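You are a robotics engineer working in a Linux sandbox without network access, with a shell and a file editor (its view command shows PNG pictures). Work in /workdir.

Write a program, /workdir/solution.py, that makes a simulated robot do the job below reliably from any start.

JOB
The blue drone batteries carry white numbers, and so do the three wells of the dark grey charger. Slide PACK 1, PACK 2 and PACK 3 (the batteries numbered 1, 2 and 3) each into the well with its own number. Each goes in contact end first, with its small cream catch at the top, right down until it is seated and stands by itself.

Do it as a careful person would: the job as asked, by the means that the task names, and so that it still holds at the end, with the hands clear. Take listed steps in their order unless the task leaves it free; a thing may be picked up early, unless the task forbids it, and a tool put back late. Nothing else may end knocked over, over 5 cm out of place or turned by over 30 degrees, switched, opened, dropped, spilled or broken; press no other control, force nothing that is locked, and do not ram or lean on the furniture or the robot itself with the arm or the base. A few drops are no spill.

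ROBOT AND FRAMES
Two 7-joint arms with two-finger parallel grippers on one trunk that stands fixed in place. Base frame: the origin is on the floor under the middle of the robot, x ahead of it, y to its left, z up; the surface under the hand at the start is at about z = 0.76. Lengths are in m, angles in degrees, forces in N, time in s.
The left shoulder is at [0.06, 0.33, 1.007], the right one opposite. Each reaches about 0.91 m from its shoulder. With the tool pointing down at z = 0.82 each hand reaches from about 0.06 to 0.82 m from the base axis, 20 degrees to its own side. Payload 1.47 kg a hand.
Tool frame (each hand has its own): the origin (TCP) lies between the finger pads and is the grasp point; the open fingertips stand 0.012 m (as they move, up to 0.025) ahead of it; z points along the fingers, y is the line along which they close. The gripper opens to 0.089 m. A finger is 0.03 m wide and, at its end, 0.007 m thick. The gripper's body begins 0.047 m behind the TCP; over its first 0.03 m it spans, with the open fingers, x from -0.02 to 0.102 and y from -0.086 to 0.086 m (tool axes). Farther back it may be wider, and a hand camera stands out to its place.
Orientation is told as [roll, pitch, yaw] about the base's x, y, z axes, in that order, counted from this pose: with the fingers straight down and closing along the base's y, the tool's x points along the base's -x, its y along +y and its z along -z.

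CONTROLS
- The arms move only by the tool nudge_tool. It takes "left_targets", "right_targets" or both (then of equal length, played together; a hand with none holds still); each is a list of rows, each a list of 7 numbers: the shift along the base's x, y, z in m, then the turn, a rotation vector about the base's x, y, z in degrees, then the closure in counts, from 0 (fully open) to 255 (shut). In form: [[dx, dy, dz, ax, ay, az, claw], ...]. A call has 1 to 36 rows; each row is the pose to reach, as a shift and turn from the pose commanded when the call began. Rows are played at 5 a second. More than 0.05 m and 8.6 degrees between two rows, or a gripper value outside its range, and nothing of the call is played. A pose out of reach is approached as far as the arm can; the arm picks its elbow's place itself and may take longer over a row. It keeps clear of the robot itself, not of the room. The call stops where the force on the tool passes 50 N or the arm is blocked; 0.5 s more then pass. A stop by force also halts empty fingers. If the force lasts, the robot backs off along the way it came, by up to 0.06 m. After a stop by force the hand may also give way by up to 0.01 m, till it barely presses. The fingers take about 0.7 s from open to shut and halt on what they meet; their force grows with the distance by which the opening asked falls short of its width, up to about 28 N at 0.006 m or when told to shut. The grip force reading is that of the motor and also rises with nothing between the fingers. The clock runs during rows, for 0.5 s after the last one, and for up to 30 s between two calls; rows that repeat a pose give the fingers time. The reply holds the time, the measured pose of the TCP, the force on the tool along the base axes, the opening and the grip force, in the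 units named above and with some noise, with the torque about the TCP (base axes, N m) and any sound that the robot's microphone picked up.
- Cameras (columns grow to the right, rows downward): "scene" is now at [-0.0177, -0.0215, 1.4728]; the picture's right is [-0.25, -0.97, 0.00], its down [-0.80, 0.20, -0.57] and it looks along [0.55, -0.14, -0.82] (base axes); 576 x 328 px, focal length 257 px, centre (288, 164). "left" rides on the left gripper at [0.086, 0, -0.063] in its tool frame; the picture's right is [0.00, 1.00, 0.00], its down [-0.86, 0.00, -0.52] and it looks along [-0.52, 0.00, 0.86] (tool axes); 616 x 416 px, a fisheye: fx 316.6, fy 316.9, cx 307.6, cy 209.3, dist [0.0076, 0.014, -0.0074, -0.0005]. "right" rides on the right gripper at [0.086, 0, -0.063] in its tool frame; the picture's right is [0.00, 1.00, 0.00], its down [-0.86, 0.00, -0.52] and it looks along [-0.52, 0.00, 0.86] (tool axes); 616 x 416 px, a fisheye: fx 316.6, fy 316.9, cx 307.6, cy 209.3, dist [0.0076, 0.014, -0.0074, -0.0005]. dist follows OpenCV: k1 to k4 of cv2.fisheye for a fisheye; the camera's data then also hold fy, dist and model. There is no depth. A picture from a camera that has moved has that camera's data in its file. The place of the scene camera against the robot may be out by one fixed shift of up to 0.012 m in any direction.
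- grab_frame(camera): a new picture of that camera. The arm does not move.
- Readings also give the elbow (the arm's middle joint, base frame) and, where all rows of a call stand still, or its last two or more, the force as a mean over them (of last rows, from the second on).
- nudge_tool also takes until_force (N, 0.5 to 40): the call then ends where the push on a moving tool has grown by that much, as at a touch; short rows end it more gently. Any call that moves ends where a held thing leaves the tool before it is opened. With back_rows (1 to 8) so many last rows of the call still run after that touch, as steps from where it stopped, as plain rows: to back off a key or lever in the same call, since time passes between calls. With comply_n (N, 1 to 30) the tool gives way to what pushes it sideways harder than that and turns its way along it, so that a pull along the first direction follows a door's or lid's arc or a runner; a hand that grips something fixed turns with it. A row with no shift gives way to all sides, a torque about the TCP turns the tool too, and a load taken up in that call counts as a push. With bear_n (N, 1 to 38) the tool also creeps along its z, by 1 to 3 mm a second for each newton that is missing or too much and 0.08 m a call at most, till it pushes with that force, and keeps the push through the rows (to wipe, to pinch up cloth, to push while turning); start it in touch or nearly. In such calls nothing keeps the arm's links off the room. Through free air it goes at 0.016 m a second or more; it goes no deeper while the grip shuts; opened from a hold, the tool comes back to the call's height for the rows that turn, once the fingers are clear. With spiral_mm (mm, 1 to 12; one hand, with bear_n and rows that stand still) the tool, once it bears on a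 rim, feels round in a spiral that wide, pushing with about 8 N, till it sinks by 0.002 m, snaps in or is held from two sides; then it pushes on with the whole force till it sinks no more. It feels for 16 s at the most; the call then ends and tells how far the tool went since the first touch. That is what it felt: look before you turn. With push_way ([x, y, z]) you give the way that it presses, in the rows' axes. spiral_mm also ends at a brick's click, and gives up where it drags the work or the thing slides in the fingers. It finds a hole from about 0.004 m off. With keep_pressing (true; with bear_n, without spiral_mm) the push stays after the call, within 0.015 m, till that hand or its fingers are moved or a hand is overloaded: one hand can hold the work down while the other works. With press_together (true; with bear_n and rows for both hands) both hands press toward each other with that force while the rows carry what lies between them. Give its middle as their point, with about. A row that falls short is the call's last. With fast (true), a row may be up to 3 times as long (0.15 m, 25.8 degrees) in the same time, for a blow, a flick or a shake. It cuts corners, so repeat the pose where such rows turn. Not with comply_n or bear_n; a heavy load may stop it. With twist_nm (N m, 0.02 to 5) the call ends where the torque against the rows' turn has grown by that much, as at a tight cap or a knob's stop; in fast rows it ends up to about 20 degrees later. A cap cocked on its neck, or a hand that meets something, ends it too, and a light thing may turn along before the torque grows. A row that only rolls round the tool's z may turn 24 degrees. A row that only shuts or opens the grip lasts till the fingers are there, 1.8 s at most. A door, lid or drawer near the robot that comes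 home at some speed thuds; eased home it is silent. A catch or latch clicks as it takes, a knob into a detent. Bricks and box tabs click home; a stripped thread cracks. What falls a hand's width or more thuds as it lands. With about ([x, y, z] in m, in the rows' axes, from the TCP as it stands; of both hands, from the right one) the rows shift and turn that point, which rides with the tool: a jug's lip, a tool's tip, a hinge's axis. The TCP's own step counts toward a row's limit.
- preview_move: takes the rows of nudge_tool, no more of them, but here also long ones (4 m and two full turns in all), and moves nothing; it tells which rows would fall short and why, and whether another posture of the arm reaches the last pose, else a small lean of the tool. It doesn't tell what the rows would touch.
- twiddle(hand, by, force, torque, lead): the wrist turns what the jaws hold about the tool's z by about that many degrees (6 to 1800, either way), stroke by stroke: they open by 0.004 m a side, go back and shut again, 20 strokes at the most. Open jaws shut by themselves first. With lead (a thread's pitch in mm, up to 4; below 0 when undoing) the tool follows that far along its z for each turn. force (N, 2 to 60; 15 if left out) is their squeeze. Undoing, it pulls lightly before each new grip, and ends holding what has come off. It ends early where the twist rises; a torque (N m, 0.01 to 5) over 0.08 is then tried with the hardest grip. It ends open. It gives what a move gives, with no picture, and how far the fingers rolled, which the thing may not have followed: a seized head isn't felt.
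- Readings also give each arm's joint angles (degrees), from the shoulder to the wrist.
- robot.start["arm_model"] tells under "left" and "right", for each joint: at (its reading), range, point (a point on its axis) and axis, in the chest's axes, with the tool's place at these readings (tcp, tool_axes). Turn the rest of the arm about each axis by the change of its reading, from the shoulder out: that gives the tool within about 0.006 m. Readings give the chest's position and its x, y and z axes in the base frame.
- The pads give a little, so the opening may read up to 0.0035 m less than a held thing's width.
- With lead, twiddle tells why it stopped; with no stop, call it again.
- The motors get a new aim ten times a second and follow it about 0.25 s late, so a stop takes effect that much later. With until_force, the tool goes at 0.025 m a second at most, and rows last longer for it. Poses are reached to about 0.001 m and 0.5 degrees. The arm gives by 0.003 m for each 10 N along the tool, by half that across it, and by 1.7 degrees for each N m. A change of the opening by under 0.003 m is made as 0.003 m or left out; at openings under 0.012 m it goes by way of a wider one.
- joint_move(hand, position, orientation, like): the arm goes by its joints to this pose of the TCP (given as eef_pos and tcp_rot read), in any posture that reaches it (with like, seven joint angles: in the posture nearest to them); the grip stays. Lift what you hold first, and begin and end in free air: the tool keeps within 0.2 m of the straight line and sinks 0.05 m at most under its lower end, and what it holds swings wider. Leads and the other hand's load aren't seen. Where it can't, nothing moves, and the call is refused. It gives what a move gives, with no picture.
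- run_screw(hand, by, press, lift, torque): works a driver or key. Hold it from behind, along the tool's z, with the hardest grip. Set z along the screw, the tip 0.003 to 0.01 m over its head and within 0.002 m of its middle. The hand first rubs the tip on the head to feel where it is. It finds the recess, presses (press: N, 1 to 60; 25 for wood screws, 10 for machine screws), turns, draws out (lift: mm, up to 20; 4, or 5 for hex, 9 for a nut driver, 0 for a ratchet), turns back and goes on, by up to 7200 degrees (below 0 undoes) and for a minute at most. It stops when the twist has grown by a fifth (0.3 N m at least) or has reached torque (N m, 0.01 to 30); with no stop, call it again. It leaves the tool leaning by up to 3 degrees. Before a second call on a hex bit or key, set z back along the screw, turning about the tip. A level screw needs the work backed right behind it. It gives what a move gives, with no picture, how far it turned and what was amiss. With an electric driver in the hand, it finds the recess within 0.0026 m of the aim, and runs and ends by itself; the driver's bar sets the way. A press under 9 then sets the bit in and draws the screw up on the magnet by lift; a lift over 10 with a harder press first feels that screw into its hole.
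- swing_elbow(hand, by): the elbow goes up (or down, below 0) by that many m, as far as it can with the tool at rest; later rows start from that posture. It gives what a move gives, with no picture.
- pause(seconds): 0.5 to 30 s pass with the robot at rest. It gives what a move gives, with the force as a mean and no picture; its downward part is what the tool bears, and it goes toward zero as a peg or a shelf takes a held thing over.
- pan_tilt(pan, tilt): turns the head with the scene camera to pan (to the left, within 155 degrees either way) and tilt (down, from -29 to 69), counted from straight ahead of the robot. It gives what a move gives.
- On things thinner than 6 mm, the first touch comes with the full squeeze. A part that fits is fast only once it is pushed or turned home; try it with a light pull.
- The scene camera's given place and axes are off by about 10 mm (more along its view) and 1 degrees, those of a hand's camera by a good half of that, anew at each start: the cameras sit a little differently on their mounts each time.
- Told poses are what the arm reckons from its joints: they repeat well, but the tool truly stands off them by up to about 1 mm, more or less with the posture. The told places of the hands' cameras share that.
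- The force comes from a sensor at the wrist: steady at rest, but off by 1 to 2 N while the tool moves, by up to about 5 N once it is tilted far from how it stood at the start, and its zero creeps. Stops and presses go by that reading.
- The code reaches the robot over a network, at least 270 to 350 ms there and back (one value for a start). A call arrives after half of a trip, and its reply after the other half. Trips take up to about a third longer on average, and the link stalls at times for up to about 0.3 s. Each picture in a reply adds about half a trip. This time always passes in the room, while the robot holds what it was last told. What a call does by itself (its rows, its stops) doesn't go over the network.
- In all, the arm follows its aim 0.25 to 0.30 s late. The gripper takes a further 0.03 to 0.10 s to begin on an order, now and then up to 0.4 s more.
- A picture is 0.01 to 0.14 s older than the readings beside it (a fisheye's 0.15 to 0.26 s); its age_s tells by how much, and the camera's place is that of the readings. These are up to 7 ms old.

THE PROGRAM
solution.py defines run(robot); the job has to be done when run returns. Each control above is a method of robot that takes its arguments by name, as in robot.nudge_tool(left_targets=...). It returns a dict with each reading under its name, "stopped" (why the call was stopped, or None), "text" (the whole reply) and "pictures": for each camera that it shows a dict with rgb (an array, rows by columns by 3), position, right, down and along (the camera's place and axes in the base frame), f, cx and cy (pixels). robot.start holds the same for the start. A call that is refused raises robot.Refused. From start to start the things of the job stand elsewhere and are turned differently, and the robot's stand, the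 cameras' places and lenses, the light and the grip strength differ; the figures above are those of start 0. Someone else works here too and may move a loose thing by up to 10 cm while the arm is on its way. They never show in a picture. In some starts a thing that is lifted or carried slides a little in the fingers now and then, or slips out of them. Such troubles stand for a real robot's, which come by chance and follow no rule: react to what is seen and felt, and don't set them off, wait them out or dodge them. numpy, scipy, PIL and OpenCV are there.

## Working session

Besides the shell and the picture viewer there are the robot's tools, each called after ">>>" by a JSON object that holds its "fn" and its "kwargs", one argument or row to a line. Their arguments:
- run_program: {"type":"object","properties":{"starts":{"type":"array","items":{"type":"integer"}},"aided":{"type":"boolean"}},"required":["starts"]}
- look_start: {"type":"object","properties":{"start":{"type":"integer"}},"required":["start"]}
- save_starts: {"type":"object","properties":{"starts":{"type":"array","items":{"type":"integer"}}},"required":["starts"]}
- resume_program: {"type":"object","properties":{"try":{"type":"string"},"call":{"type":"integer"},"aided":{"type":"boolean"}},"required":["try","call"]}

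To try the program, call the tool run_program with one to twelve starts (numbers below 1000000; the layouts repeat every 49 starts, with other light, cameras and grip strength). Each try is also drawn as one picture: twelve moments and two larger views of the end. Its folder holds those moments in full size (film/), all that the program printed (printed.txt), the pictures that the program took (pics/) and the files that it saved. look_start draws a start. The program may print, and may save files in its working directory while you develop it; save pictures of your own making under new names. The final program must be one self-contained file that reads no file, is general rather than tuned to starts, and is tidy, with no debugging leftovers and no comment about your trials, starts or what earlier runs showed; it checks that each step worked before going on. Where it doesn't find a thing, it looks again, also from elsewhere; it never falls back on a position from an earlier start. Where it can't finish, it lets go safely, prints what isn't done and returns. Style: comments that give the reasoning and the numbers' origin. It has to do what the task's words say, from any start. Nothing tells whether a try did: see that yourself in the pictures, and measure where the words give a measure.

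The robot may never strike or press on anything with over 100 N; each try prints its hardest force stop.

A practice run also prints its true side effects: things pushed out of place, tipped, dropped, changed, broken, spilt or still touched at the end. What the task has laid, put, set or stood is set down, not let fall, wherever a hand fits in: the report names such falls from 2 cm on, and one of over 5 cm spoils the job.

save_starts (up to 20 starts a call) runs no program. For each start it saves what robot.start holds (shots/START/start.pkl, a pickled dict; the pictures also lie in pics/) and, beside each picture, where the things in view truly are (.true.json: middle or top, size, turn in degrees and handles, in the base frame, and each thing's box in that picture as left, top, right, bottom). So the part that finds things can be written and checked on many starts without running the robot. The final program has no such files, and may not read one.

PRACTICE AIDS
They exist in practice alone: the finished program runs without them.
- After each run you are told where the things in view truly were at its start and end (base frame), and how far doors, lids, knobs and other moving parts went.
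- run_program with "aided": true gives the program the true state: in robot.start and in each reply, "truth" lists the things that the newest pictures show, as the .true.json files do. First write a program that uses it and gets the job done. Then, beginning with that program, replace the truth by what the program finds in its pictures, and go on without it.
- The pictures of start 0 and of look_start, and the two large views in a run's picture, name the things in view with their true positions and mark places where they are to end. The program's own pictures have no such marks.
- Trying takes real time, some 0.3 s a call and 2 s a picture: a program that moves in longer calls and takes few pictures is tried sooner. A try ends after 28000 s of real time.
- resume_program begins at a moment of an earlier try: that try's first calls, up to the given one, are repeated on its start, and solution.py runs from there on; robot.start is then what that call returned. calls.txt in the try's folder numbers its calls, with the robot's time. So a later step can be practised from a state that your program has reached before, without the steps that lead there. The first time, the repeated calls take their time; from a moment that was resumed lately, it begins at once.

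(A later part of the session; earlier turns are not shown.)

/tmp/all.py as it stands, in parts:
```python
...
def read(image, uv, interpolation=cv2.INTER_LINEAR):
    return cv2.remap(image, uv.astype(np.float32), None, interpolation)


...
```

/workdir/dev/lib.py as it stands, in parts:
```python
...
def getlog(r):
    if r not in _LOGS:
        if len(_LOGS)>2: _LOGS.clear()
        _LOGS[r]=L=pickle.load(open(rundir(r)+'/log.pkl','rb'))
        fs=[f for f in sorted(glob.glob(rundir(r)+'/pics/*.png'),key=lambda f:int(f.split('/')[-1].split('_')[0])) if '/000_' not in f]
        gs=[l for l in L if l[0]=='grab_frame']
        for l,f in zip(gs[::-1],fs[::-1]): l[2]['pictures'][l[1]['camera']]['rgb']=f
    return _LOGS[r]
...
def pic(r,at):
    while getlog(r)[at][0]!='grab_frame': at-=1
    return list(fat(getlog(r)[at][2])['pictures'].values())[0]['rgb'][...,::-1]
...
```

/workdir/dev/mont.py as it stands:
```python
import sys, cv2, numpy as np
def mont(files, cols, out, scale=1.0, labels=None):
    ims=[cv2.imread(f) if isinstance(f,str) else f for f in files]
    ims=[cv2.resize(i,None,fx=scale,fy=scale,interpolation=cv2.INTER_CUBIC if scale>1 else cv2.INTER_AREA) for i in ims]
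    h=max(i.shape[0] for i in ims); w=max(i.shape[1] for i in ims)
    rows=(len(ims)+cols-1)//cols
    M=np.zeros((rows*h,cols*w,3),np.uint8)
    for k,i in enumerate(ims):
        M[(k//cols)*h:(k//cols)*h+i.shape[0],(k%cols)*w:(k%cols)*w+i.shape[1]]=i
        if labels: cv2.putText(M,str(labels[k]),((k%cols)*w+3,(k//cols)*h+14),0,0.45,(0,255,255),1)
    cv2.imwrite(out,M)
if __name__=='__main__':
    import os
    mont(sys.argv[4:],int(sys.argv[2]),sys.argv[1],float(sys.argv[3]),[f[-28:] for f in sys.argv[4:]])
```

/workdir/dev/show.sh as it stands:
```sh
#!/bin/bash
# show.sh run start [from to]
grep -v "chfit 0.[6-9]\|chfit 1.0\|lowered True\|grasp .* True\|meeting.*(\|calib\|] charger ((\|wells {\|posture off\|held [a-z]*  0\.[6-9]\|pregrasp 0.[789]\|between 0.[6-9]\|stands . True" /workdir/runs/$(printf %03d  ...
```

```bash
cd /workdir; dev/show.sh 18 34 | head -60
```

```text
[ 48 70] packs (0.786,0.306,128.8,up1 s0.94 #4 0.94+0.24) (0.841,0.414,-107.0,up1 s0.92 #4 0.88+0.02) (0.928,-0.285,-139.8,up1 s0.90 #3 0.88+0.04) (0.871,-0.339,-137.1,up1 s0.88 #3 0.87+0.07
[ 55 88] inspected left [0.595 0.129] eye [0.02 0.01 0.18] 2.1 s
[ 62 99] inspected left [0.841 0.414] eye [-0.02 0.01 0.18] 1.9 s
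[ 62 99] packs (0.785,0.306,129.0,up1 s0.95 #4 0.96+0.29) (0.840,0.413,-107.2,up1 s0.94 #3 0.95+0.16)
[ 71 114] inspected right [ 0.871 -0.339] eye [-0.01 0.02 0.18] 2.1 s
[ 71 114] packs (0.871,-0.340,-137.1,up1 s0.93 #2 0.94+0.17) (0.927,-0.286,-140.5,up1 s0.84 #1 0.81+0.01)
[ 78 124] inspected right [ 0.927 -0.286] eye [-0.04 0.02 0.18] 2.0 s
[ 78 124] packs (0.871,-0.340,-137.1,up1 s0.93 #2 0.94+0.18) (0.928,-0.286,-140.4,up1 s0.91 #1 0.95+0.19)
[ 78 124] plan 1 right cost 23.3 fin 6.0 open 89 p[12.9 -5.9 21.4] z[-0.5 0.5 -0.71] x[-0.5 0.5 0.71] gap -1.0 area 180 0.2 s
[ 81 131] pregrasp 0.33 [-0.6 1.7 0 ] 4.6
[ 81 131] between 0.04 [11.6 -8.4 82.4]
[ 81 131] SETBACK battery 1 no longer lies as it did
[ 88 138] inspected right [ 0.928 -0.286] eye [-0.04 0.02 0.18] 2.0 s
[ 88 138] packs (0.871,-0.340,-137.2,up1 s0.93 #2 0.94+0.19) (0.933,-0.256,-139.9,up1 s0.92 #1 0.94+0.16)
[ 88 138] plan 1 right cost 13.8 fin 6.0 open 49 p[29.2 0. 21.4] z[-0.87 0 -0.5 ] x[-0.5 0. 0.87] gap 3.8 area 124 0.5 s
[101 172] stop row 5 (right hand): the force on the tool passed its limit at 50 [[-0.1, 0.0, -0.4], [0.8, -0.2, 0.0]]
[103 176] stop row 8 (right hand): until [[-0.1, 0.1, -0.5], [1.1, -0.6, -0.3]]
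[106 181] laid down [ 0.6 -0.04] -125.1 4.9 s
[115 192] inspected right [ 0.6 -0.04] eye [-0.01 0.02 0.18] 2.0 s
[115 192] packs (0.590,-0.041,-134.6,up1 s0.95 #1 0.97+0.21)
[115 192] plan 1 right cost 2.4 fin 2.0 open 49 p[-24. 0 17.9] z[0 0. -1.] x[-1. 0. 0.] gap 10.2 area 312 0.6 s
[137 239] insert 1 left p[36.4 0. 0. ] z[-1. 0. -0.] x[ 0. 0 -1.] 0.4
[146 261] stop row 15 (left hand): until [[0.2, 0.0, -0.1], [-0.1, -1.4, 0.0]]
[160 280] inspected right [ 0.871 -0.34 ] eye [-0.01 0.02 0.18] 1.8 s
[160 280] packs (0.870,-0.340,-137.1,up1 s0.93 #2 0.94+0.17)
[160 280] plan 2 right cost 7.3 fin 6.0 open 49 p[25.2 0 18.7] z[-0.87 0. -0.5 ] x[-0.5 0 0.87] gap 9.6 area 192 0.7 s
[165 297] stop row 17 (right hand): until [[0.0, 0.0, -0.2], [0.3, -0.5, 1.3]]
[169 303] SETBACK the fingers did not get round battery 2
[177 313] inspected right [ 0.87 -0.34] eye [-0.01 0.02 0.18] 1.7 s
[177 313] packs (0.871,-0.340,-137.1,up1 s0.93 #2 0.94+0.17)
[177 313] plan 2 right cost 6.1 fin 3.0 open 43 p[-6.7 0 21.4] z[-0.71 0. -0.71] x[-0.71 0 0.71] gap 4.1 area 180 0.8 s
[187 337] held right SLID 0.78 0.88 [([-0.8, -0.2, -4.6]), ([0 , 6.8, -0.2])]
[193 347] held left SLID 0.15 0.87 [([-0.7, -0.7, 6.9]), ([-0.2, -7.9, 0.3])]
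[199 360] insert 2 left p[44.4 0. 0. ] z[-1. 0. -0.] x[ 0. 0 -1.] 1.4
[210 383] stop row 14 (left hand): until [[0.0, -0.4, -0.1], [-0.1, -0.7, 0.3]]
[222 399] inspected left [0.84 0.413] eye [-0.02 0.01 0.18] 1.8 s
[222 399] packs (0.785,0.306,129.1,up1 s0.94 #4 0.96+0.29) (0.840,0.413,-107.3,up1 s0.94 #3 0.95+0.18)
[222 399] plan 3 left cost 9.0 fin 6.0 open 88 p[ 0. -8.3 16.4] z[0 0.71 -0.71] x[0. 0.71 0.71] gap 27.0 area 164 0.9 s
[236 432] stop row 13 (left hand): until [[0.5, 0.0, 0.1], [0.4, -0.9, 0.4]]
[239 437] laid down [0.69 0.26] -176.2 0.8 s
[247 446] inspected left [0.69 0.26] eye [0.01 0.02 0.18] 1.7 s
[247 446] packs (0.692,0.261,-176.0,up1 s0.94 #3 0.95+0.16) (0.785,0.305,129.0,up1 s0.94 #4 0.94+0.30)
[247 446] plan 3 left cost 3.5 fin 1.8 open 49 p[27.4 0. 20.3] z[-0.79 0 -0.61] x[-0.61 0. 0.79] gap 23.3 area 176 0.8 s
[255 469] insert 3 left p[27.4 0. 20.2] z[-0.79 0 -0.61] x[-0.61 0. 0.79] 2.0
[260 477] held left 0.57 0.58 [([-0.1, -0.1, -0.8]), ([-0.1, -0.2, 0. ])]
[267 490] stop row 14 (left hand): until [[-0.3, -1.1, 0.5], [-0.1, -0.9, 0.4]]
[272 499] end
```

```bash
cd /workdir; dev/show.sh 18 39 | head -130
```

```text
[ 46 66] packs (0.533,-0.058,-95.9,up1 s0.95 #4 0.94+0.21) (0.410,-0.136,119.3,up1 s0.90 #3 0.89+0.02) (0.767,0.296,175.9,up1 s0.88 #3 0.87+0.03) (0.612,0.426,-4.2,up1 s0.59 #3 0.91+0.05)
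[ 54 87] inspected right [ 0.792 -0.069] eye [-0.02 0.01 0.18] 2.0 s
[ 61 100] inspected right [ 0.41 -0.136] eye [0.02 0. 0.18] 2.1 s
[ 61 100] packs (0.405,-0.137,119.1,up1 s0.94 #3 0.94+0.17) (0.527,-0.060,-96.0,up1 s0.93 #4 0.94+0.27)
[ 69 115] inspected left [0.767 0.296] eye [0.01 0.02 0.18] 1.9 s
[ 69 115] packs (0.766,0.295,176.0,up1 s0.93 #2 0.95+0.17)
[ 77 127] inspected left [0.612 0.426] eye [-0.01 -0.02 0.18] 2.0 s
[ 77 127] packs (0.612,0.425,-4.4,up1 s0.77 #1 0.94+0.18)
[ 77 127] plan 1 left cost 5.4 fin 4.3 open 49 p[-22.3 0 21. ] z[ 0.26 0. -0.97] x[-0.97 0. -0.26] gap 10.6 area 284 OUT [-9. -5. 0.] 0.3 s
[ 87 155] rrt left [[0.6, 0.21, 1.14], [0.38, 0.12, 0.85]]
[ 90 161] held left SLID 0.6 0.88 [([ 0.2, -0.2, -3.2]), ([-0.2, 3.9, -0.1])]
[101 184] insert 1 right p[35. 0. 5.2] z[-0.87 0. -0.5 ] x[-0.5 0. 0.87] 2.4
[109 199] stop row 6 (right hand): until [[0.2, -0.2, -0.1], [0.9, 0.3, 1.2]]
[113 205] stop row 5 (right hand): until [[0.2, 0.0, -0.1], [1.2, 0.6, 1.0]]
[117 211] stop row 5 (right hand): until [[0.0, -0.1, 0.0], [1.2, 0.5, 1.1]]
[121 217] stop row 6 (right hand): until [[0.2, 0.1, 0.1], [1.1, 0.5, 0.6]]
[126 227] stop row 13 (right hand): until [[0.2, 0.1, -0.1], [1.4, 0.7, 0.5]]
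[128 231] lowered False [-2.2 0.2 3.7] F [-0.9, -0.7, 8.5]
[129 234] SETBACK battery 1 has swung in the fingers, or does not go into its well
[129 234] insert 1 right p[35. 0. 5.2] z[-0.87 0. -0.5 ] x[-0.5 0. 0.87] 2.1
[131 235] held right SLID 0.5 0.72 [([-3.3, -0.2, -2.3]), ([0 , -3.9, -0.1])]
[136 246] stop row 15 (right hand): until [[0.0, 0.1, -0.1], [0.6, 0.5, 0.2]]
[150 268] inspected left [0.766 0.295] eye [0.01 0.02 0.18] 1.9 s
[150 268] packs (0.765,0.296,176.0,up1 s0.93 #2 0.95+0.17)
[150 268] plan 2 left cost 5.1 fin 3.9 open 49 p[19.2 0 22.4] z[-0.13 0. -0.99] x[ 0.99 0. -0.13] gap 4.8 area 252 0.4 s
[159 291] stop row 7 (left hand): the held thing left the tool; the commanded p [[0.0, -0.2, -0.4], [1.1, 0.6, 0.5]]
[160 293] SETBACK the battery left the left hand
[168 303] inspected left [0.745 0.296] eye [-0.01 -0.02 0.18] 1.8 s
[168 303] packs (0.763,0.299,173.3,up1 s0.94 #2 0.96+0.17)
[168 303] plan 2 left cost 3.6 fin 3.1 open 49 p[27.2 0. 19.7] z[-0.13 0 -0.99] x[ 0.99 0 -0.13] gap 13.4 area 260 0.6 s
[171 312] between 0.42 [26.5 -0.6 80.5]
[174 320] between 0.3 [28.6 0.3 21.6]
[176 325] insert 2 left p[27.2 0. 20. ] z[-0.13 0 -0.99] x[ 0.99 0 -0.13] 3.2
[178 327] REFUSED joint_move it found no way there; nothing moved
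[182 333] held left SLID 0.2 0.68 [([-3.2, 0 , -6.9]), ([ 1.2, -0.1, 0. ])]
[187 345] stop row 15 (left hand): until [[-0.1, -0.6, 0.7], [1.6, 0.3, 0.4]]
[202 371] inspected right [ 0.405 -0.137] eye [0.02 0. 0.18] 1.9 s
[202 371] packs (0.406,-0.136,119.1,up1 s0.94 #3 0.95+0.17) (0.528,-0.059,-96.2,up1 s0.94 #4 0.95+0.27)
[202 371] plan 3 left cost 4.2 fin 3.4 open 49 p[-22.3 0. 21. ] z[ 0.26 0 -0.97] x[-0.97 0 -0.26] gap 18.4 area 284 0.7 s
[214 402] stop: joint_move ft hand): the held thing left the tool; the commanded pose is no [[1.4, 1.9, -1.0], [1.7, 0.6, -0.2]]
[215 403] SETBACK the battery left the left hand
[224 418] inspected right [ 0.388 -0.156] eye [-0.01 -0.02 0.18] 1.9 s
[224 418] packs (0.339,-0.166,-85.4,up1 s0.94 #3 0.95+0.16) (0.528,-0.060,-96.2,up1 s0.93 #4 0.94+0.25)
[231 428] inspected right [ 0.339 -0.166] eye [-0.02 0.01 0.18] 2.0 s
[231 428] packs (0.338,-0.166,-85.4,up1 s0.94 #3 0.95+0.18) (0.527,-0.060,-96.3,up1 s0.94 #4 0.96+0.24)
[231 428] plan 3 right cost 4.2 fin 2.2 open 49 p[33.3 0 21.4] z[-0.71 0. -0.71] x[-0.71 0 0.71] gap 6.6 area 164 0.6 s
[239 448] stop row 8 (right hand): the held thing left the tool; the commanded [[0.1, -0.2, -0.2], [-0.9, -0.2, -1.2]]
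[240 450] SETBACK the battery left the right hand
[248 459] inspected right [ 0.343 -0.201] eye [-0.01 -0.02 0.18] 1.9 s
[248 459] packs (0.527,-0.060,-96.3,up1 s0.94 #4 0.94+0.24) (0.355,-0.209,-83.6,up-1 s0.82 #1 0.00+0.00)
[248 459] plan 3 left cost 5.9 fin 3.7 open 88 p[ 0. 2.6 -16.5] z[0 -0.61 0.79] x[ 0. -0.79 -0.61] gap 19.5 area 176 0.8 s
[259 488] REFUSED joint_move it found no way there; nothing moved
[261 491] REFUSED joint_move it found no way there; nothing moved
[263 493] REFUSED joint_move it found no way there; nothing moved
[265 494] REFUSED joint_move it found no way there; nothing moved
[266 494] REFUSED joint_move it found no way there; nothing moved
[268 496] REFUSED joint_move it found no way there; nothing moved
[269 498] SETBACK the left arm does not get to its place
[270 498] REFUSED joint_move it found no way there; nothing moved
[271 498] REFUSED joint_move it found no way there; nothing moved
[272 498] REFUSED joint_move it found no way there; nothing moved
[273 498] REFUSED joint_move it found no way there; nothing moved
[274 498] REFUSED joint_move it found no way there; nothing moved
[276 501] REFUSED joint_move it found no way there; nothing moved
[278 503] REFUSED joint_move it found no way there; nothing moved
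[279 503] REFUSED joint_move it found no way there; nothing moved
[281 504] REFUSED joint_move it found no way there; nothing moved
[282 506] SETBACK the left arm does not get to its place
[283 506] REFUSED joint_move it found no way there; nothing moved
[296 532] insert 3 right p[33.4 0. 7.4] z[-0.71 0. -0.71] x[-0.71 0. 0.71] 2.2
[302 547] held right 0.55 0.63 [([-0.2, -0.1, -2.6]), ([ 0.4, -1.2, -0.5])]
[307 558] stop row 14 (right hand): until [[-0.3, -0.1, 0.2], [1.4, 0.8, 0.7]]
[312 568] end
```

```bash
cd /workdir; cat dev/lib.py | head -90
```

```text
import sys,glob,pickle,time
sys.path.insert(0,'/workdir/dev')
from mont import mont
_src=''.join(open(f).read() for f in sorted(glob.glob('/workdir/parts/p*.py')))
open('/tmp/all.py','w').write(_src)
exec(compile(_src,'/tmp/all.py','exec'))
np.set_printoptions(precision=4,suppress=True,linewidth=160)
def oldviews(run,tag=None,cal=None):
    L=pickle.load(open(f'/workdir/runs/{run}/log.pkl','rb'));V=[]
    for l in L:
        if l['cam']=='scene' or (tag and l['tag']!=tag): V.append(None);continue
        v=View(l['pic'],l['cam'],l['st'][l['cam']+'_width'],cal[l['cam']][1] if cal else np.zeros(6));v.l=l
        if cal: v.mask_fingers(cal[l['cam']][0])
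        V.append(v)
    return [v for v in V if v] if tag else V
def draw(view,T,model,scale=3,box=None,img=None,col=(0,0,255),gamma=0.7):
    if img is None:
        img=(255*(view.rgb[...,::-1]/255)**gamma).astype(np.uint8);img=cv2.resize(img,None,fx=scale,fy=scale,interpolation=cv2.INTER_CUBIC)
    for u in view.project(place(T,model[:,:3])): cv2.circle(img,tuple(int(round(c)) for c in (u+0.5)*scale-0.5),1,col,-1)
    if box is not None:
        c=view.project(place(T,model[:,:3])).mean(0)*scale;x=int(np.clip(c[0]-box[0]/2,0,img.shape[1]-box[0]));y=int(np.clip(c[1]-box[1]/2,0,img.shape[0]-box[1]));return img[y:y+box[1],x:x+box[0]]
    return img
def rundir(r): return f'/workdir/runs/{r}'
_LOGS={}
def getlog(r):
    if r not in _LOGS:
        if len(_LOGS)>2: _LOGS.clear()
        _LOGS[r]=L=pickle.load(open(rundir(r)+'/log.pkl','rb'))
        fs=[f for f in sorted(glob.glob(rundir(r)+'/pics/*.png'),key=lambda f:int(f.split('/')[-1].split('_')[0])) if '/000_' not in f]
        gs=[l for l in L if l[0]=='grab_frame']
        for l,f in zip(gs[::-1],fs[::-1]): l[2]['pictures'][l[1]['camera']]['rgb']=f
    return _LOGS[r]
def fat(rep):
    rep=dict(rep);rep['pictures']={c:{**p,'rgb':p['rgb'] and cv2.imread(p['rgb'])[...,::-1].copy()} for c,p in rep['pictures'].items()};return rep
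def mkview(r,d):
    if isinstance(d,list): return [mkview(r,x) for x in d]
    rep=fat(getlog(r)[d['at']][2]);v=View(rep['pictures'][d['hand']],d['hand'],d['opening'],d['error']);v.tool=d['tool'];v.robot=d['robot'];v.free=cv2.imdecode(d['free'],0);v.at=d['at'];v.truth=rep.get('truth');return v
def cases(r,name=None,at=None):
    for c in pickle.load(open(rundir(r)+'/cases.pkl','rb')):
        if (name is None or c[0]==name) and (at is None or c[1] in at): yield SimpleNamespace(name=c[0],at=c[1],v=mkview(r,c[2]),a=c[3],k=c[4],r=c[5],run=r)
def pic(r,at):
    while getlog(r)[at][0]!='grab_frame': at-=1
    return list(fat(getlog(r)[at][2])['pictures'].values())[0]['rgb'][...,::-1]
class Stop(BaseException): pass
class Replay:
    replay=True
    class Refused(Exception): pass
    def __init__(s,r,until=1e9): s.L=getlog(r);s.i=0;s.start=fat(s.L[0][2]);s.until=until
    def __getattr__(s,name):
        def f(**kw):
            s.i+=1
            if s.i>s.until or s.i>=len(s.L): raise Stop()
            n,k,rep=s.L[s.i]
            if n!=name: print('DIVERGED',s.i,n,name);raise Stop()
            if isinstance(rep,str): raise s.Refused(rep)
            return fat(rep)
        return f
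def replay(r,until=1e9,quiet=True,pre=None):
    """Run the run's own program against its log; returns its globals (job in ['_S'].job)."""
    import io,contextlib
    src=open(rundir(r)+'/solution.py').read().split('# ================================================================ DEV HOOKS')[0]+open('/workdir/dev/hooks.py').read()
    G={};open('/tmp/rep.py','w').write(src);exec(compile(src,'/tmp/rep.py','exec'),G);G['_LIMIT']=99
    if pre: pre(G)
    with contextlib.redirect_stdout(io.StringIO()) if quiet else contextlib.nullcontext():
        try: G['run'](Replay(r,until))
        except Stop: pass
    return G
def zoom(view,marks,scale=3,box=(600,600),gamma=0.7):
    img=(255*(view.rgb[...,::-1]/255)**gamma).astype(np.uint8);img=cv2.resize(img,None,fx=scale,fy=scale,interpolation=cv2.INTER_CUBIC)
    cs,_=cv2.findContours(cv2.resize(view.free,None,fx=scale,fy=scale,interpolation=0),cv2.RETR_LIST,cv2.CHAIN_APPROX_SIMPLE);cv2.drawContours(img,cs,-1,(255,128,0),1)
    for T,m,col in marks: draw(view,T,m,scale,None,img,col)
    if box is None: return img
    c=view.project(place(marks[0][0],marks[0][1][:,:3])).mean(0)*scale;x=int(np.clip(c[0]-box[0]/2,0,img.shape[1]-box[0]));y=int(np.clip(c[1]-box[1]/2,0,img.shape[0]-box[1]));return img[y:y+box[1],x:x+box[0]]
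def dumpstate(r,u,f=None,pre=None):
    G=replay(r,u,pre=pre);job=G['_S'].job
    st=dict(space=job.space.__dict__,arms=[a.__dict__ for a in job.arms],goal=G.get('goal'),charger=job.charger,wells=job.wells,seated=job.seated,packs=[p.__dict__ for p in job.packs or []])
    pickle.dump(st,open(f or f'/tmp/st_{r}.pkl','wb'))
def readstate(r):
    import gzip,os
    if r.endswith('.pkl'): return pickle.load(open(r,'rb'))
    if os.path.exists(f'/tmp/st_{r}.pkl'): return pickle.load(open(f'/tmp/st_{r}.pkl','rb'))
    if os.path.exists(f'/tmp/pl/{r}.pkl'): return pickle.load(open(f'/tmp/pl/{r}.pkl','rb'))
    run,at=r.rsplit('_',1);st=pickle.load(gzip.open(f'/workdir/runs/{run}/st_{at}.gz'));st['run']=run;return st
def loadstate(r):
    st=readstate(r)
    rob=Replay('013_start0');job=Job(rob);job.space.__dict__.update(st['space']);job.space.measure(job.space.solid)
    for a,d in zip(job.arms,st['arms']): a.__dict__.update(d)
    job.charger,job.wells,job.seated,job.goal=st['charger'],st['wells'],st['seated'],st['goal']
    job.packs=[]
    for d in st['packs']:
```

```bash
cd /workdir; python - <<'E'
exec(open('/workdir/dev/lib.py').read())
L=getlog('018_start34')
for i in range(92,107):
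    n,kw,r=L[i]
    if isinstance(r,str): print(i,n,r); continue
    print(i,n,r.get('right_eef_pos'),r.get('right_tcp_rot'),r.get('right_width'),r.get('right_wrist_force'),r.get('right_torque'),r.get('right_elbow'),r.get('right_joint angles'))
print(L[101][1]); print(L[101][2]['text'][:1500])
mont([pic('018_start34',101),pic('018_start34',113)],2,'v/a.png',1)
E
```

```text
92 grab_frame None None None None None None None
93 nudge_tool [0.9092, -0.2753, 0.8199] [0.7, 59.8, -138.9] 0.0486 [0.3, -0.5, 0.8] [-0.03, 0.08, 0.05] [0.351, -0.3941, 1.0069] [-20.4, 83.6, 51.5, 44.8, 5.7, 23.8, -73.2]
94 nudge_tool [0.9086, -0.276, 0.7896] [-0.2, 60.0, -140.2] 0.0486 [0.6, -0.3, 0.5] [-0.02, 0.08, 0.06] [0.3519, -0.387, 0.986] [-19.0, 87.8, 52.6, 41.2, 6.0, 23.7, -75.5]
95 grab_frame None None None None None None None
96 nudge_tool [0.9087, -0.276, 0.7898] [-0.1, 60.0, -140.1] 0.0347 [0.4, -0.1, 0.6] [-0.05, 0.07, 0.03] [0.3519, -0.387, 0.986] [-19.1, 87.8, 52.6, 41.2, 6.0, 23.7, -75.6]
97 nudge_tool [0.9087, -0.2756, 0.8499] [-0.1, 60.0, -140.2] 0.0347 [0.9, -0.3, -0.4] [-0.03, 0.11, 0.08] [0.3478, -0.4011, 1.0279] [-21.8, 79.5, 50.8, 48.6, 6.3, 23.4, -70.6]
98 joint_move [0.864, -0.2503, 0.8767] [10.8, 58.8, -128.2] 0.0347 [0.6, -0.1, -0.5] [-0.04, 0.08, 0.04] [0.3251, -0.4422, 1.083] [-31.5, 69.0, 54.3, 74.6, 1.9, 10.6, -70.5]
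99 joint_move [0.5823, -0.0631, 0.8497] [-0.1, 60.1, -125.2] 0.0347 [1.0, 0.2, -0.1] [-0.1, 0.14, 0.07] [0.279, -0.469, 1.154] [-42.7, 55.3, 62.2, 135.8, -13.5, -24.1, -51.5]
100 grab_frame None None None None None None None
101 nudge_tool [0.5833, -0.0643, 0.8261] [0.0, 60.4, -124.9] 0.0347 [0.8, -0.2, 0.0] [-0.09, 0.11, 0.07] [0.2899, -0.471, 1.1339] [-41.2, 59.3, 59.4, 134.5, -15.5, -25.7, -53.4]
102 pause [0.5832, -0.0643, 0.8264] [0.1, 60.4, -124.9] 0.0347 [1.0, -0.7, -0.5] [-0.06, 0.1, 0.15] [0.2899, -0.471, 1.1339] [-41.2, 59.2, 59.4, 134.5, -15.5, -25.7, -53.3]
103 nudge_tool [0.5831, -0.0645, 0.8175] [0.4, 59.9, -124.5] 0.0347 [1.1, -0.6, -0.3] [-0.05, 0.09, 0.1] [0.2931, -0.4681, 1.13] [-40.2, 59.8, 58.2, 134.1, -15.7, -26.1, -53.8]
104 pause [0.5829, -0.0644, 0.8175] [0.4, 59.9, -124.5] 0.0347 [0.5, -0.3, -0.3] [-0.06, 0.08, 0.08] [0.2931, -0.4681, 1.13] [-40.2, 59.8, 58.2, 134.1, -15.7, -26.1, -53.8]
105 nudge_tool [0.5831, -0.0646, 0.8177] [0.4, 59.9, -124.5] 0.0451 [0.9, 0.3, 0.6] [-0.08, 0.09, 0.06] [0.2931, -0.4689, 1.1301] [-40.3, 59.9, 58.3, 134.1, -15.7, -26.0, -53.8]
106 nudge_tool [0.5829, -0.0645, 0.8771] [0.4, 59.9, -124.5] 0.0451 [0.9, -0.3, 0.7] [-0.06, 0.1, 0.09] [0.2641, -0.4692, 1.1728] [-45.4, 51.3, 65.6, 136.5, -13.6, -21.1, -48.3]
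{'right_targets': [[0.0001248749227341195, -0.00023621894941064093, -0.009214671393447671, -0.10011672153898518, -0.03206105706330427, -0.03207438001164942, 255], [0.000249749845468239, -0.00047243789882128186, -0.018429342786895342, -0.20023344307797036, -0.06412211412660854, -0.06414876002329883, 255], [0.00037462476820235844, -0.0007086568482319227, -0.027644014180343013, -0.3003501646169556, -0.09618317118991279, -0.09622314003494825, 255], [0.000499499690936478, -0.0009448757976425637, -0.036858685573790684, -0.4004668861559407, -0.12824422825321707, -0.12829752004659767, 255], [0.0006243746136705974, -0.0011810947470532046, -0.046073356967238355, -0.5005836076949259, -0.16030528531652133, -0.16037190005824709, 255], [0.0006243746136705974, -0.0011810947470532046, -0.046073356967238355, -0.5005836076949259, -0.16030528531652133, -0.16037190005824709, 255]]}
time: 172.2
left_eef_pos: [0.3688, 0.5905, 1.1588]
left_tcp_rot: [0.3, 36.0, 179.9]
left_wrist_force: [-0.1, 0.0, -0.4]
left_torque: [-0.01, -0.05, -0.01]
left_width: 0.0889
left_finger_force: 0.1
left_joint angles: [-44.2, -32.3, -7.7, 126.2, 26.2, 64.8, -58.5]
left_elbow: [-0.0259, 0.2561, 1.2821]
right_eef_pos: [0.5833, -0.0643, 0.8261]
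right_tcp_rot: [0.0, 60.4, -124.9]
right_wrist_force: [0.8, -0.2, 0.0]
right_torque: [-0.09, 0.11, 0.07]
right_width: 0.0347
right_finger_force: 23.9
right_joint angles: [-41.2, 59.3, 59.4, 134.5, -15.5, -25.7, -53.4]
right_elbow: [0.2899, -0.471, 1.1339]
right joints allow a turn about the tool's z of: [340.0, -240.0]
chest position: [0.0001, 0.0002, 1.007]
chest axes: [[1.0, 0.0, 0.0], [0.0, 1.0, 0.0], [0.0, 0.0, 1.0]]
head pan, tilt: [10.1, 35.1]
stops so far: 1, the hardest at 50 N
stopped in row 5 (right hand): the force on the tool passed its limit at 50 N (the readings are from after the stop); the commanded pose is now the measured one
```

View /workdir/v/a.png

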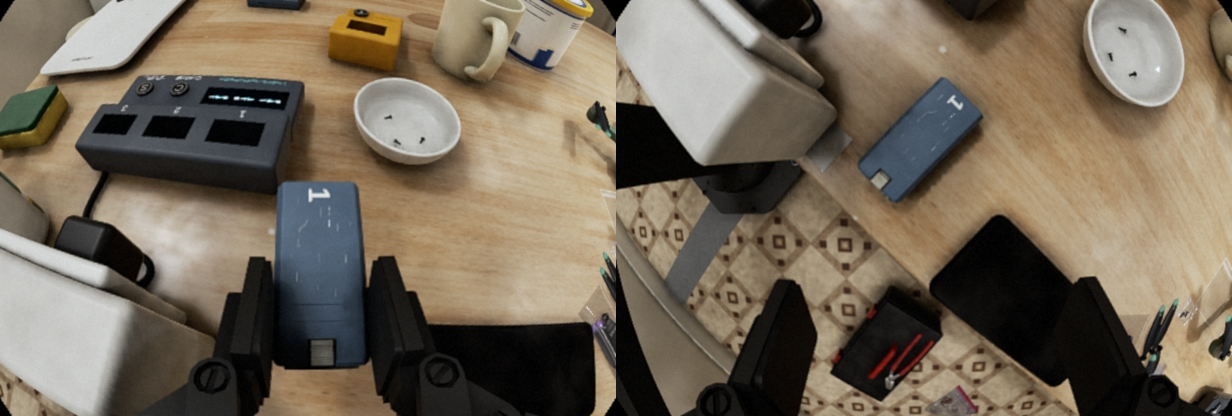

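```bash
cd /workdir; sed -n 90,140p dev/lib.py; cat parts/p4*; ls runs/018_start34/
```

```text
    for d in st['packs']:
        p=Pack.__new__(Pack);p.__dict__.update(d);job.packs.append(p)
    return job
def topview(job,sets=(),s=500):
    sp=job.space;h=(sp.solid*np.arange(sp.SHAPE[2])).max(2);img=cv2.applyColorMap(np.clip(h*8,0,255).astype(np.uint8),cv2.COLORMAP_TURBO);img[(h==0)]=(200,200,200);img[(h==0)&~sp.on_table]=(255,255,255);img[(h==0)&sp.on_table&~sp.plain]=(150,150,150)
    k=s//100;img=cv2.resize(img[::-1,::-1],None,fx=k,fy=k,interpolation=0);img=np.pad(img,((0,int(.35*s)),(0,0),(0,0)),constant_values=255)
    for S,col in sets:
        for x,y,z,r in S: cv2.circle(img,(int((1.105-y)*s),int((1.195-x)*s)),int(r*s),col,1)
    return img
def planstate(f):
    st=readstate(f);job=loadstate(f);T=st['T']
    views=next(cases(st['run'],'find_packs',(st['at'],))).v
    depths=close_depths(views,job.space)
    return job,T,st['number'],views,Relief(job.space,views,depths,*ground_under(T))
def reliefpic(T,relief,views,plan=None,s=2):
    g,half=ground_under(T);xs=(np.arange(171)-85)*relief.CELL
    rgb=read(views[1].rgb,views[1].project(plane(raised(g,0.012),*[np.linspace(xs[0],xs[-1],171*s)]*2)))[...,::-1]
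    h=cv2.applyColorMap(np.clip(relief.height.T*3500,0,255).astype(np.uint8),cv2.COLORMAP_TURBO);h=cv2.resize(h,None,fx=s,fy=s,interpolation=0)
    m=cv2.resize((relief.height.T>0).astype(np.uint8),None,fx=s,fy=s,interpolation=0)>0
    img=rgb.copy();img[m]=(0.35*rgb[m]+0.65*h[m]).astype(np.uint8);px=lambda p:tuple(int((c/relief.CELL+85.5)*s) for c in p[:2])
    cv2.rectangle(img,px(-half),px(half),(255,255,255),1);cv2.line(img,px([0,0]),px(relief.way_out),(0,0,255),2)
    for a in (1,-1): cv2.line(img,px([0,0]),px(0.1*unit(place(inv(g),np.array([[0.06,0.33*a,0.76]]))[0])),(0,160,0) if a>0 else (160,0,0),1)
    if plan:
        for x in carry(inv(g)@T@plan.grip,hand_spheres(plan.opening,True))[12:]: 
            if x[3]<0.015: cv2.circle(img,px(x),int(x[3]/relief.CELL*s),(255,0,255),1)
    return img[::-1].copy()
def gs(g): return f"p{(g[:3,3]*1e3).round()} z{g[:3,2].round(2)}"
def planstate(f):
    st=readstate(f);job=loadstate(f);c=next(cases(st['run'],'find_packs',(st['at'],)));views=c.v
    if 'T' not in st: st['T']=min((p[0] for p in c.r),key=lambda T:distance(T,views[0].T));st['number']=max(*[p[2] for p in c.r if p[0] is st['T']],key=lambda k:[p[2] for p in c.r if p[0] is st['T']][0][k])
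    depths=close_depths(views,job.space);T=st['T']
    return job,T,st['number'],views,Relief(job.space,views,depths,*ground_under(T))

# ---------------------------------------------------------------- free space

class Depth:
    """A stereo pair's depth picture. Both views are redrawn as if they looked straight down,
    so that the table, whose texture is weak, has one disparity all over."""
    FOCAL, HALF = 300, 360  # about the lens's own resolution, and 50 degrees to each side

    def __init__(self, a, b, nearest):
        self.nearest = nearest
        self.origin, base = a.T[:3, 3], b.T[:3, 3] - a.T[:3, 3]
        self.R = np.roll(axes(base, np.cross(base, Z)), 1, axis=1)
        self.gain = self.FOCAL * norm(base)
        looks = a.T[:3, 2] @ self.R
        self.corner = np.round(self.FOCAL * looks[:2] / max(looks[2], 0.7)) - self.HALF
        columns, rows = np.meshgrid(*(self.corner[:, None] + np.arange(2 * self.HALF)) / self.FOCAL)
        rays = np.dstack([columns, rows, np.ones_like(rows)]) @ self.R.T
        span = 16 * int(np.ceil(self.gain / nearest / 16))
        images, seen = [], []
        for view in (a, b):
            uv = view.pixels(rays @ view.T[:3, :3])
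            # The logarithm brings out the texture of dark things.
            image = cv2.GaussianBlur(np.log(read(view.rgb, uv, cv2.INTER_CUBIC) + np.float32(10)), (0, 0), 0.7)
            images.append(np.pad(np.clip((image - 2.3) * 76, 0, 255).astype(np.uint8), ((0, 0), (span, 0), (0, 0))))
            seen.append(cv2.erode(read(view.free, uv, cv2.INTER_NEAREST), np.ones((5, 5), np.uint8)))
        matcher = cv2.StereoSGBM_create(0, span, 5, P1=150, P2=1500, disp12MaxDiff=1, preFilterCap=15,
                                        uniquenessRatio=8, speckleWindowSize=60, speckleRange=1,
                                        mode=cv2.STEREO_SGBM_MODE_HH)
        disparity = matcher.compute(*images)[:, span:] / 16
        rows, columns = np.indices(disparity.shape)
        good = (disparity > 2) & (seen[0] > 0) & (read(seen[1], np.dstack([columns - disparity, rows]), cv2.INTER_NEAREST) > 0)
        # A tenth of a degree between the views is half a pixel: level the result on the table.
        excess = disparity - self.gain * rays[..., 2] / (TABLE - self.origin[2])
        counts, edges = np.histogram(excess[good], np.arange(-1.5, 1.5, 0.125))
        disparity -= np.median(np.r_[0, excess[good & (abs(excess - edges[ndimage.gaussian_filter1d(counts, 2).argmax()]) < 0.5)]])
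        self.depth = np.where(good, self.gain / np.maximum(disparity, 1), np.inf).astype(np.float32)
        self.points = self.origin + rays[good] * self.depth[good][:, None]

    def behind(self, image, points):
        """How far behind each point a depth image's surface lies, the point's own depth, and
        what one pixel of disparity amounts to there."""
        local = (points - self.origin) @ self.R
        depth = np.maximum(local[:, 2], 0.01)
        uv = (np.rint(self.FOCAL * local[:, :2] / depth[:, None] - self.corner).astype(int) + 1).clip(0, 2 * self.HALF + 1)
        return np.pad(image, 1, constant_values=-np.inf)[uv[:, 1], uv[:, 0]] - depth, depth, depth ** 2 / self.gain

    def sees_past(self, points, by):
        """Which points lie at least so far before all that is seen within 3 px of them."""
        nearest = cv2.erode(self.depth, np.ones((7, 7), np.uint8))
        nearest[cv2.blur(np.isfinite(self.depth).astype(np.float32), (7, 7)) < 0.6] = -np.inf
        behind, depth, pixel = self.behind(nearest, points)
        return (depth > self.nearest) & (behind > by + 0.4 * pixel)

    def confirms(self, points):
        behind, _, pixel = self.behind(self.depth, points)
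        return abs(behind) < 0.6 * pixel


def roughness(view):
    """The largest step in the log of any colour between neighbouring pixels."""
    image = cv2.GaussianBlur(np.log(view.rgb + np.float32(25)), (0, 0), 0.7)
    return cv2.morphologyEx(image, cv2.MORPH_GRADIENT, np.ones((3, 3), np.uint8)).max(2)


def bare_wood(view, on_table):
    """Which pixels show the table: no outline runs there, and but for shade or glare they have
    the colour of some points that are known to lie on it."""
    logs = cv2.GaussianBlur(np.log(view.rgb + np.float32(15)), (0, 0), 1)
    red, green, blue = np.moveaxis(logs - np.median(read(logs, view.project(on_table[None])), (0, 1)), 2, 0)
    pale = blue - red  # glare and shade shift blue against red, and green by 0.4 of that
    wood = (abs(pale) < 0.33) & (abs(green - red - 0.4 * pale) < 0.07) & (red > -1) & (roughness(view) < 0.25)
    return cv2.morphologyEx(wood.astype(np.uint8), cv2.MORPH_OPEN, np.ones((5, 5), np.uint8))


def close_depths(views, space):
    """The depths from all pairs of three views. The hand's shadow moves between the views and
    causes false matches, so a point counts only if two pairs agree on it, and a raised one that
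    looks like the table only if the map, too, holds something there."""
    depths = [Depth(a, b, 0.09) for a, b in itertools.combinations(views, 2)]
    for depth in depths:
        depth.points = depth.points[np.any([other.confirms(depth.points) for other in depths if other is not depth], 0)]
    points = np.concatenate([depth.points[::40] for depth in depths])
    for view in views:
        view.wood = bare_wood(view, points[np.argsort(abs(points[:, 2] - TABLE))[:1500]])
    for depth in depths:
        height = depth.points[:, 2] - TABLE
        mapped = (height > 0.025) & (space.field[space.cells(depth.points)[0]] < 1.5 * space.CELL)
        depth.points = depth.points[(height < 0.003) | mapped | ~shows_wood(views, depth.points)]
    return depths


def shows_wood(views, points):
    """Which points lie in front of bare table, or on it, for at least two of the views."""
    votes = 0
    for view in views:
        column, row = np.clip(np.rint(view.project(points)), 0, np.array(view.wood.shape[::-1]) - 1).astype(int).T
        votes += (view.wood & view.free)[row, column]
    return votes >= 2


class Space:
    """What stands over the table, in cells of 0.01 m, out to where the arms reach."""
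    CELL, FIRST, SHAPE = 0.01, np.array([0.2, -1.1, TABLE]), (100, 221, 33)

    def __init__(self):
        self.centres = self.FIRST + self.CELL * grid(*map(np.arange, self.SHAPE))
        self.votes = np.zeros(self.SHAPE, np.float32)  # above 0 seen filled, below 0 seen empty
        self.on_table = np.ones(self.SHAPE[:2], bool)
        self.top_seen = np.zeros(self.SHAPE[:2], bool)
        self.plain = np.ones(self.SHAPE[:2], bool)  # where no thing's outline shows
        self.measure((self.centres[:, 2] < TABLE + 0.3).reshape(self.SHAPE))  # until it has been seen

    def cells(self, points):
        index = np.rint((points - self.FIRST) / self.CELL).astype(int)
        inside = np.clip(index, 0, np.array(self.SHAPE) - 1)
        return tuple(np.moveaxis(inside, -1, 0)), norm(index - inside, axis=-1) * self.CELL

    def add(self, depth, robot, trust):
        """Count a depth picture in, leaving out what lies in the robot's own spheres. A cell
        seen filled outweighs `trust` views that see it empty."""
        points = depth.points[::2]
        high = points[:, 2] > TABLE + 0.02
        high[high] = (cdist(points[high], robot[:, :3]) < robot[:, 3] + 0.025).any(1)
        cells, outside = self.cells(points[~high])
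        count = np.zeros(self.SHAPE)
        np.add.at(count, tuple(c[outside == 0] for c in cells), 1)
        # A surface that covers a quarter of a cell fills it: few stray matches gather so.
        size = depth.FOCAL * self.CELL / np.maximum((self.centres - depth.origin) @ depth.R[:, 2], 0.05)
        filled = count >= np.minimum(size.reshape(self.SHAPE) ** 2 / 8, 12)
        empty = depth.sees_past(self.centres, self.CELL / 2).reshape(self.SHAPE) & ~filled
        self.votes = np.clip(self.votes + trust * filled - empty, -3, 3)
        self.top_seen |= filled[:, :, 0]

    def stamp(self, T, half, filled):
        """Enter a box that has been put down, or taken away."""
        cells = self.cells(place(T, grid(*[np.linspace(-1, 1, 15)] * 3) * half))[0]
        self.votes[cells], self.plain[cells[:2]] = 3 if filled else -1, not filled
        self.update()

    def update(self):
        labels, _ = ndimage.label(ndimage.binary_opening(self.top_seen))
        top = np.argwhere(labels == np.bincount(labels[labels > 0], minlength=2).argmax())
        self.on_table = cv2.fillConvexPoly(np.zeros(self.SHAPE[:2], np.uint8),
                                           cv2.convexHull(top[:, ::-1].astype(np.int32)), 1) > 0
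        # Unseen cells count as filled where something 0.03 m thick could stand in them unseen,
        # and right beside cells that were seen filled.
        filled, unseen = self.votes > 0, self.votes == 0
        filled[:, :, 0] = self.on_table
        standing = np.logical_and.accumulate(filled | unseen | (np.arange(self.SHAPE[2]) < 2), axis=2)
        standing = ndimage.binary_opening(standing & self.on_table[:, :, None], np.ones((3, 3, 1)))
        # Small clusters that float more than 0.04 m from all else are stray matches.
        labels, _ = ndimage.label(ndimage.maximum_filter(filled, 5))
        filled &= (np.bincount(labels[filled], minlength=labels.max() + 1) >= 40)[labels]
        self.measure(filled | (unseen & (standing | ndimage.binary_dilation(filled, iterations=2))))

    def measure(self, solid):
        solid[:, :, 0] = True
        self.solid = solid
        empty = self.on_table & self.plain & ~solid[:, :, 2:].any(2)
        self.clearing = ndimage.distance_transform_edt(np.pad(empty, 1), sampling=self.CELL)[1:-1, 1:-1]
        self.field = ndimage.distance_transform_edt(~solid, sampling=self.CELL).astype(np.float32)

    def gap(self, spheres):
        """Distance of each sphere (x, y, z, radius) from the filled cells."""
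        return look_up(self.field, (spheres[..., :3] - self.FIRST) / self.CELL, self.CELL) - spheres[..., 3]

    def bare(self, points):
        """How far each point is, seen from above, from the table's edge and from all on it."""
        return self.clearing[self.cells(points)[0][:2]]


def look_up(field, index, cell):
    """A distance field's values between its cells, continued beyond its border."""
    inside = np.clip(index, 0, np.array(field.shape) - 1)
    values = ndimage.map_coordinates(field, inside.reshape(-1, 3).T, order=1).reshape(index.shape[:-1])
    return np.hypot(values, norm(index - inside, axis=-1) * cell)


class Relief:
    """The heights round a lying battery, from three close stereo pairs, fine enough for fingers.
    Its frame is that of the ground under the battery."""
    CELL, HALF, LAYERS = 0.0015, 85, 55

    def __init__(self, space, views, depths, ground, half):
        size, maps = 2 * self.HALF + 1, []
        cells = grid(*[np.arange(size) - self.HALF] * 2, [0]) * self.CELL
        rim = (abs(cells) - half)[:, :2].max(1).reshape(size, size)
        wood = shows_wood(views, place(ground, cells)).reshape(size, size)
        for depth in depths:
            local = place(inv(ground), depth.points)
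            index = np.rint(local[:, :2] / self.CELL).astype(int) + self.HALF
            inside = ((index >= 0) & (index < size)).all(1)
            height = np.where(wood, 0, -np.inf)
            np.maximum.at(height, tuple(index[inside].T), local[inside, 2])
            # Stereo fattens the battery by up to 0.003 m: that rim takes its neighbours' height.
            own = (rim < 0.003) & (height < 2 * half[2] + 0.008)
            nearest = ndimage.distance_transform_edt(np.isinf(height) | own, return_distances=False, return_indices=True)
            maps.append(np.where(own & (rim < 0.001), 0, height[tuple(nearest)]))
        self.height = ndimage.median_filter(np.median(maps, 0), 3)
        # The table's own noise is 0.002 m, and a patch under 40 mm2 is a stray match.
        labels, _ = ndimage.label(self.height > 0.005)
        self.height[(labels == 0) | (np.bincount(labels.ravel())[labels] * self.CELL ** 2 < 40e-6)] = -1
        # Things of the table's colour show only in the coarse map, which fattens all by 0.01 m:
        # take over the core of what is tall there, and all of what has no counterpart here.
        columns = space.cells(place(ground, cells).reshape(size, size, 3))[0][:2]
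        tall = ndimage.binary_erosion(ndimage.binary_fill_holes(space.solid[:, :, 8:].any(2)))[columns]
        missed = space.solid[:, :, 5:].any(2)[columns] & (ndimage.uniform_filter(1.0 * (self.height > 0.025), 23) < 0.1)
        self.height[(tall | missed) & (rim > 0.003)] = 0.08
        self.way_out = self.find_way_out(half, rim > 0.002)
        self.height[0, 0] = 0
        solid = self.height[:, :, None] >= self.CELL * np.arange(self.LAYERS)
        self.field = ndimage.distance_transform_edt(~solid, sampling=self.CELL)

    def find_way_out(self, half, beside):
        """The shortest slide over bare table that brings the battery out from under whatever
        overhangs it, with 0.005 m to spare; none if nothing does, or if there is no such slide."""
        lengths, headings = np.arange(0, 0.081, 0.005), rad(np.arange(0, 360, 15))
        shifts = lengths[:, None, None] * turn(2, headings)[:, :, 0]
        footprint = grid(np.linspace(-1, 1, 25), np.linspace(-1, 1, 12)) * (half[:2] - 0.001)
        cells = tuple(np.moveaxis(np.rint((shifts[:, :, None, :2] + footprint) / self.CELL).astype(int) + self.HALF, -1, 0))
        covered = (self.height > 0)[cells].any(2)
        stopped = np.logical_or.accumulate(((self.height > 0) & beside)[cells].any(2))
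        free = ~(covered | stopped)
        ways = np.argwhere(free[1:] & free[:-1])
        return shifts[1:][tuple(ways[0])] if covered[0, 0] and len(ways) else np.zeros(3)

    def gap(self, spheres):
        """Distance of spheres from all but battery and table."""
        index = spheres[..., :3] / self.CELL + [self.HALF, self.HALF, 0]
        return look_up(self.field, index, self.CELL) - spheres[..., 3]

calls.txt
cases.pkl
dev.txt
film
film.png
log.pkl
pics
printed.txt
solution.py
st_115.gz
st_160.gz
st_169s.gz
st_177.gz
st_222.gz
st_247.gz
st_78.gz
st_81s.gz
st_88.gz
```

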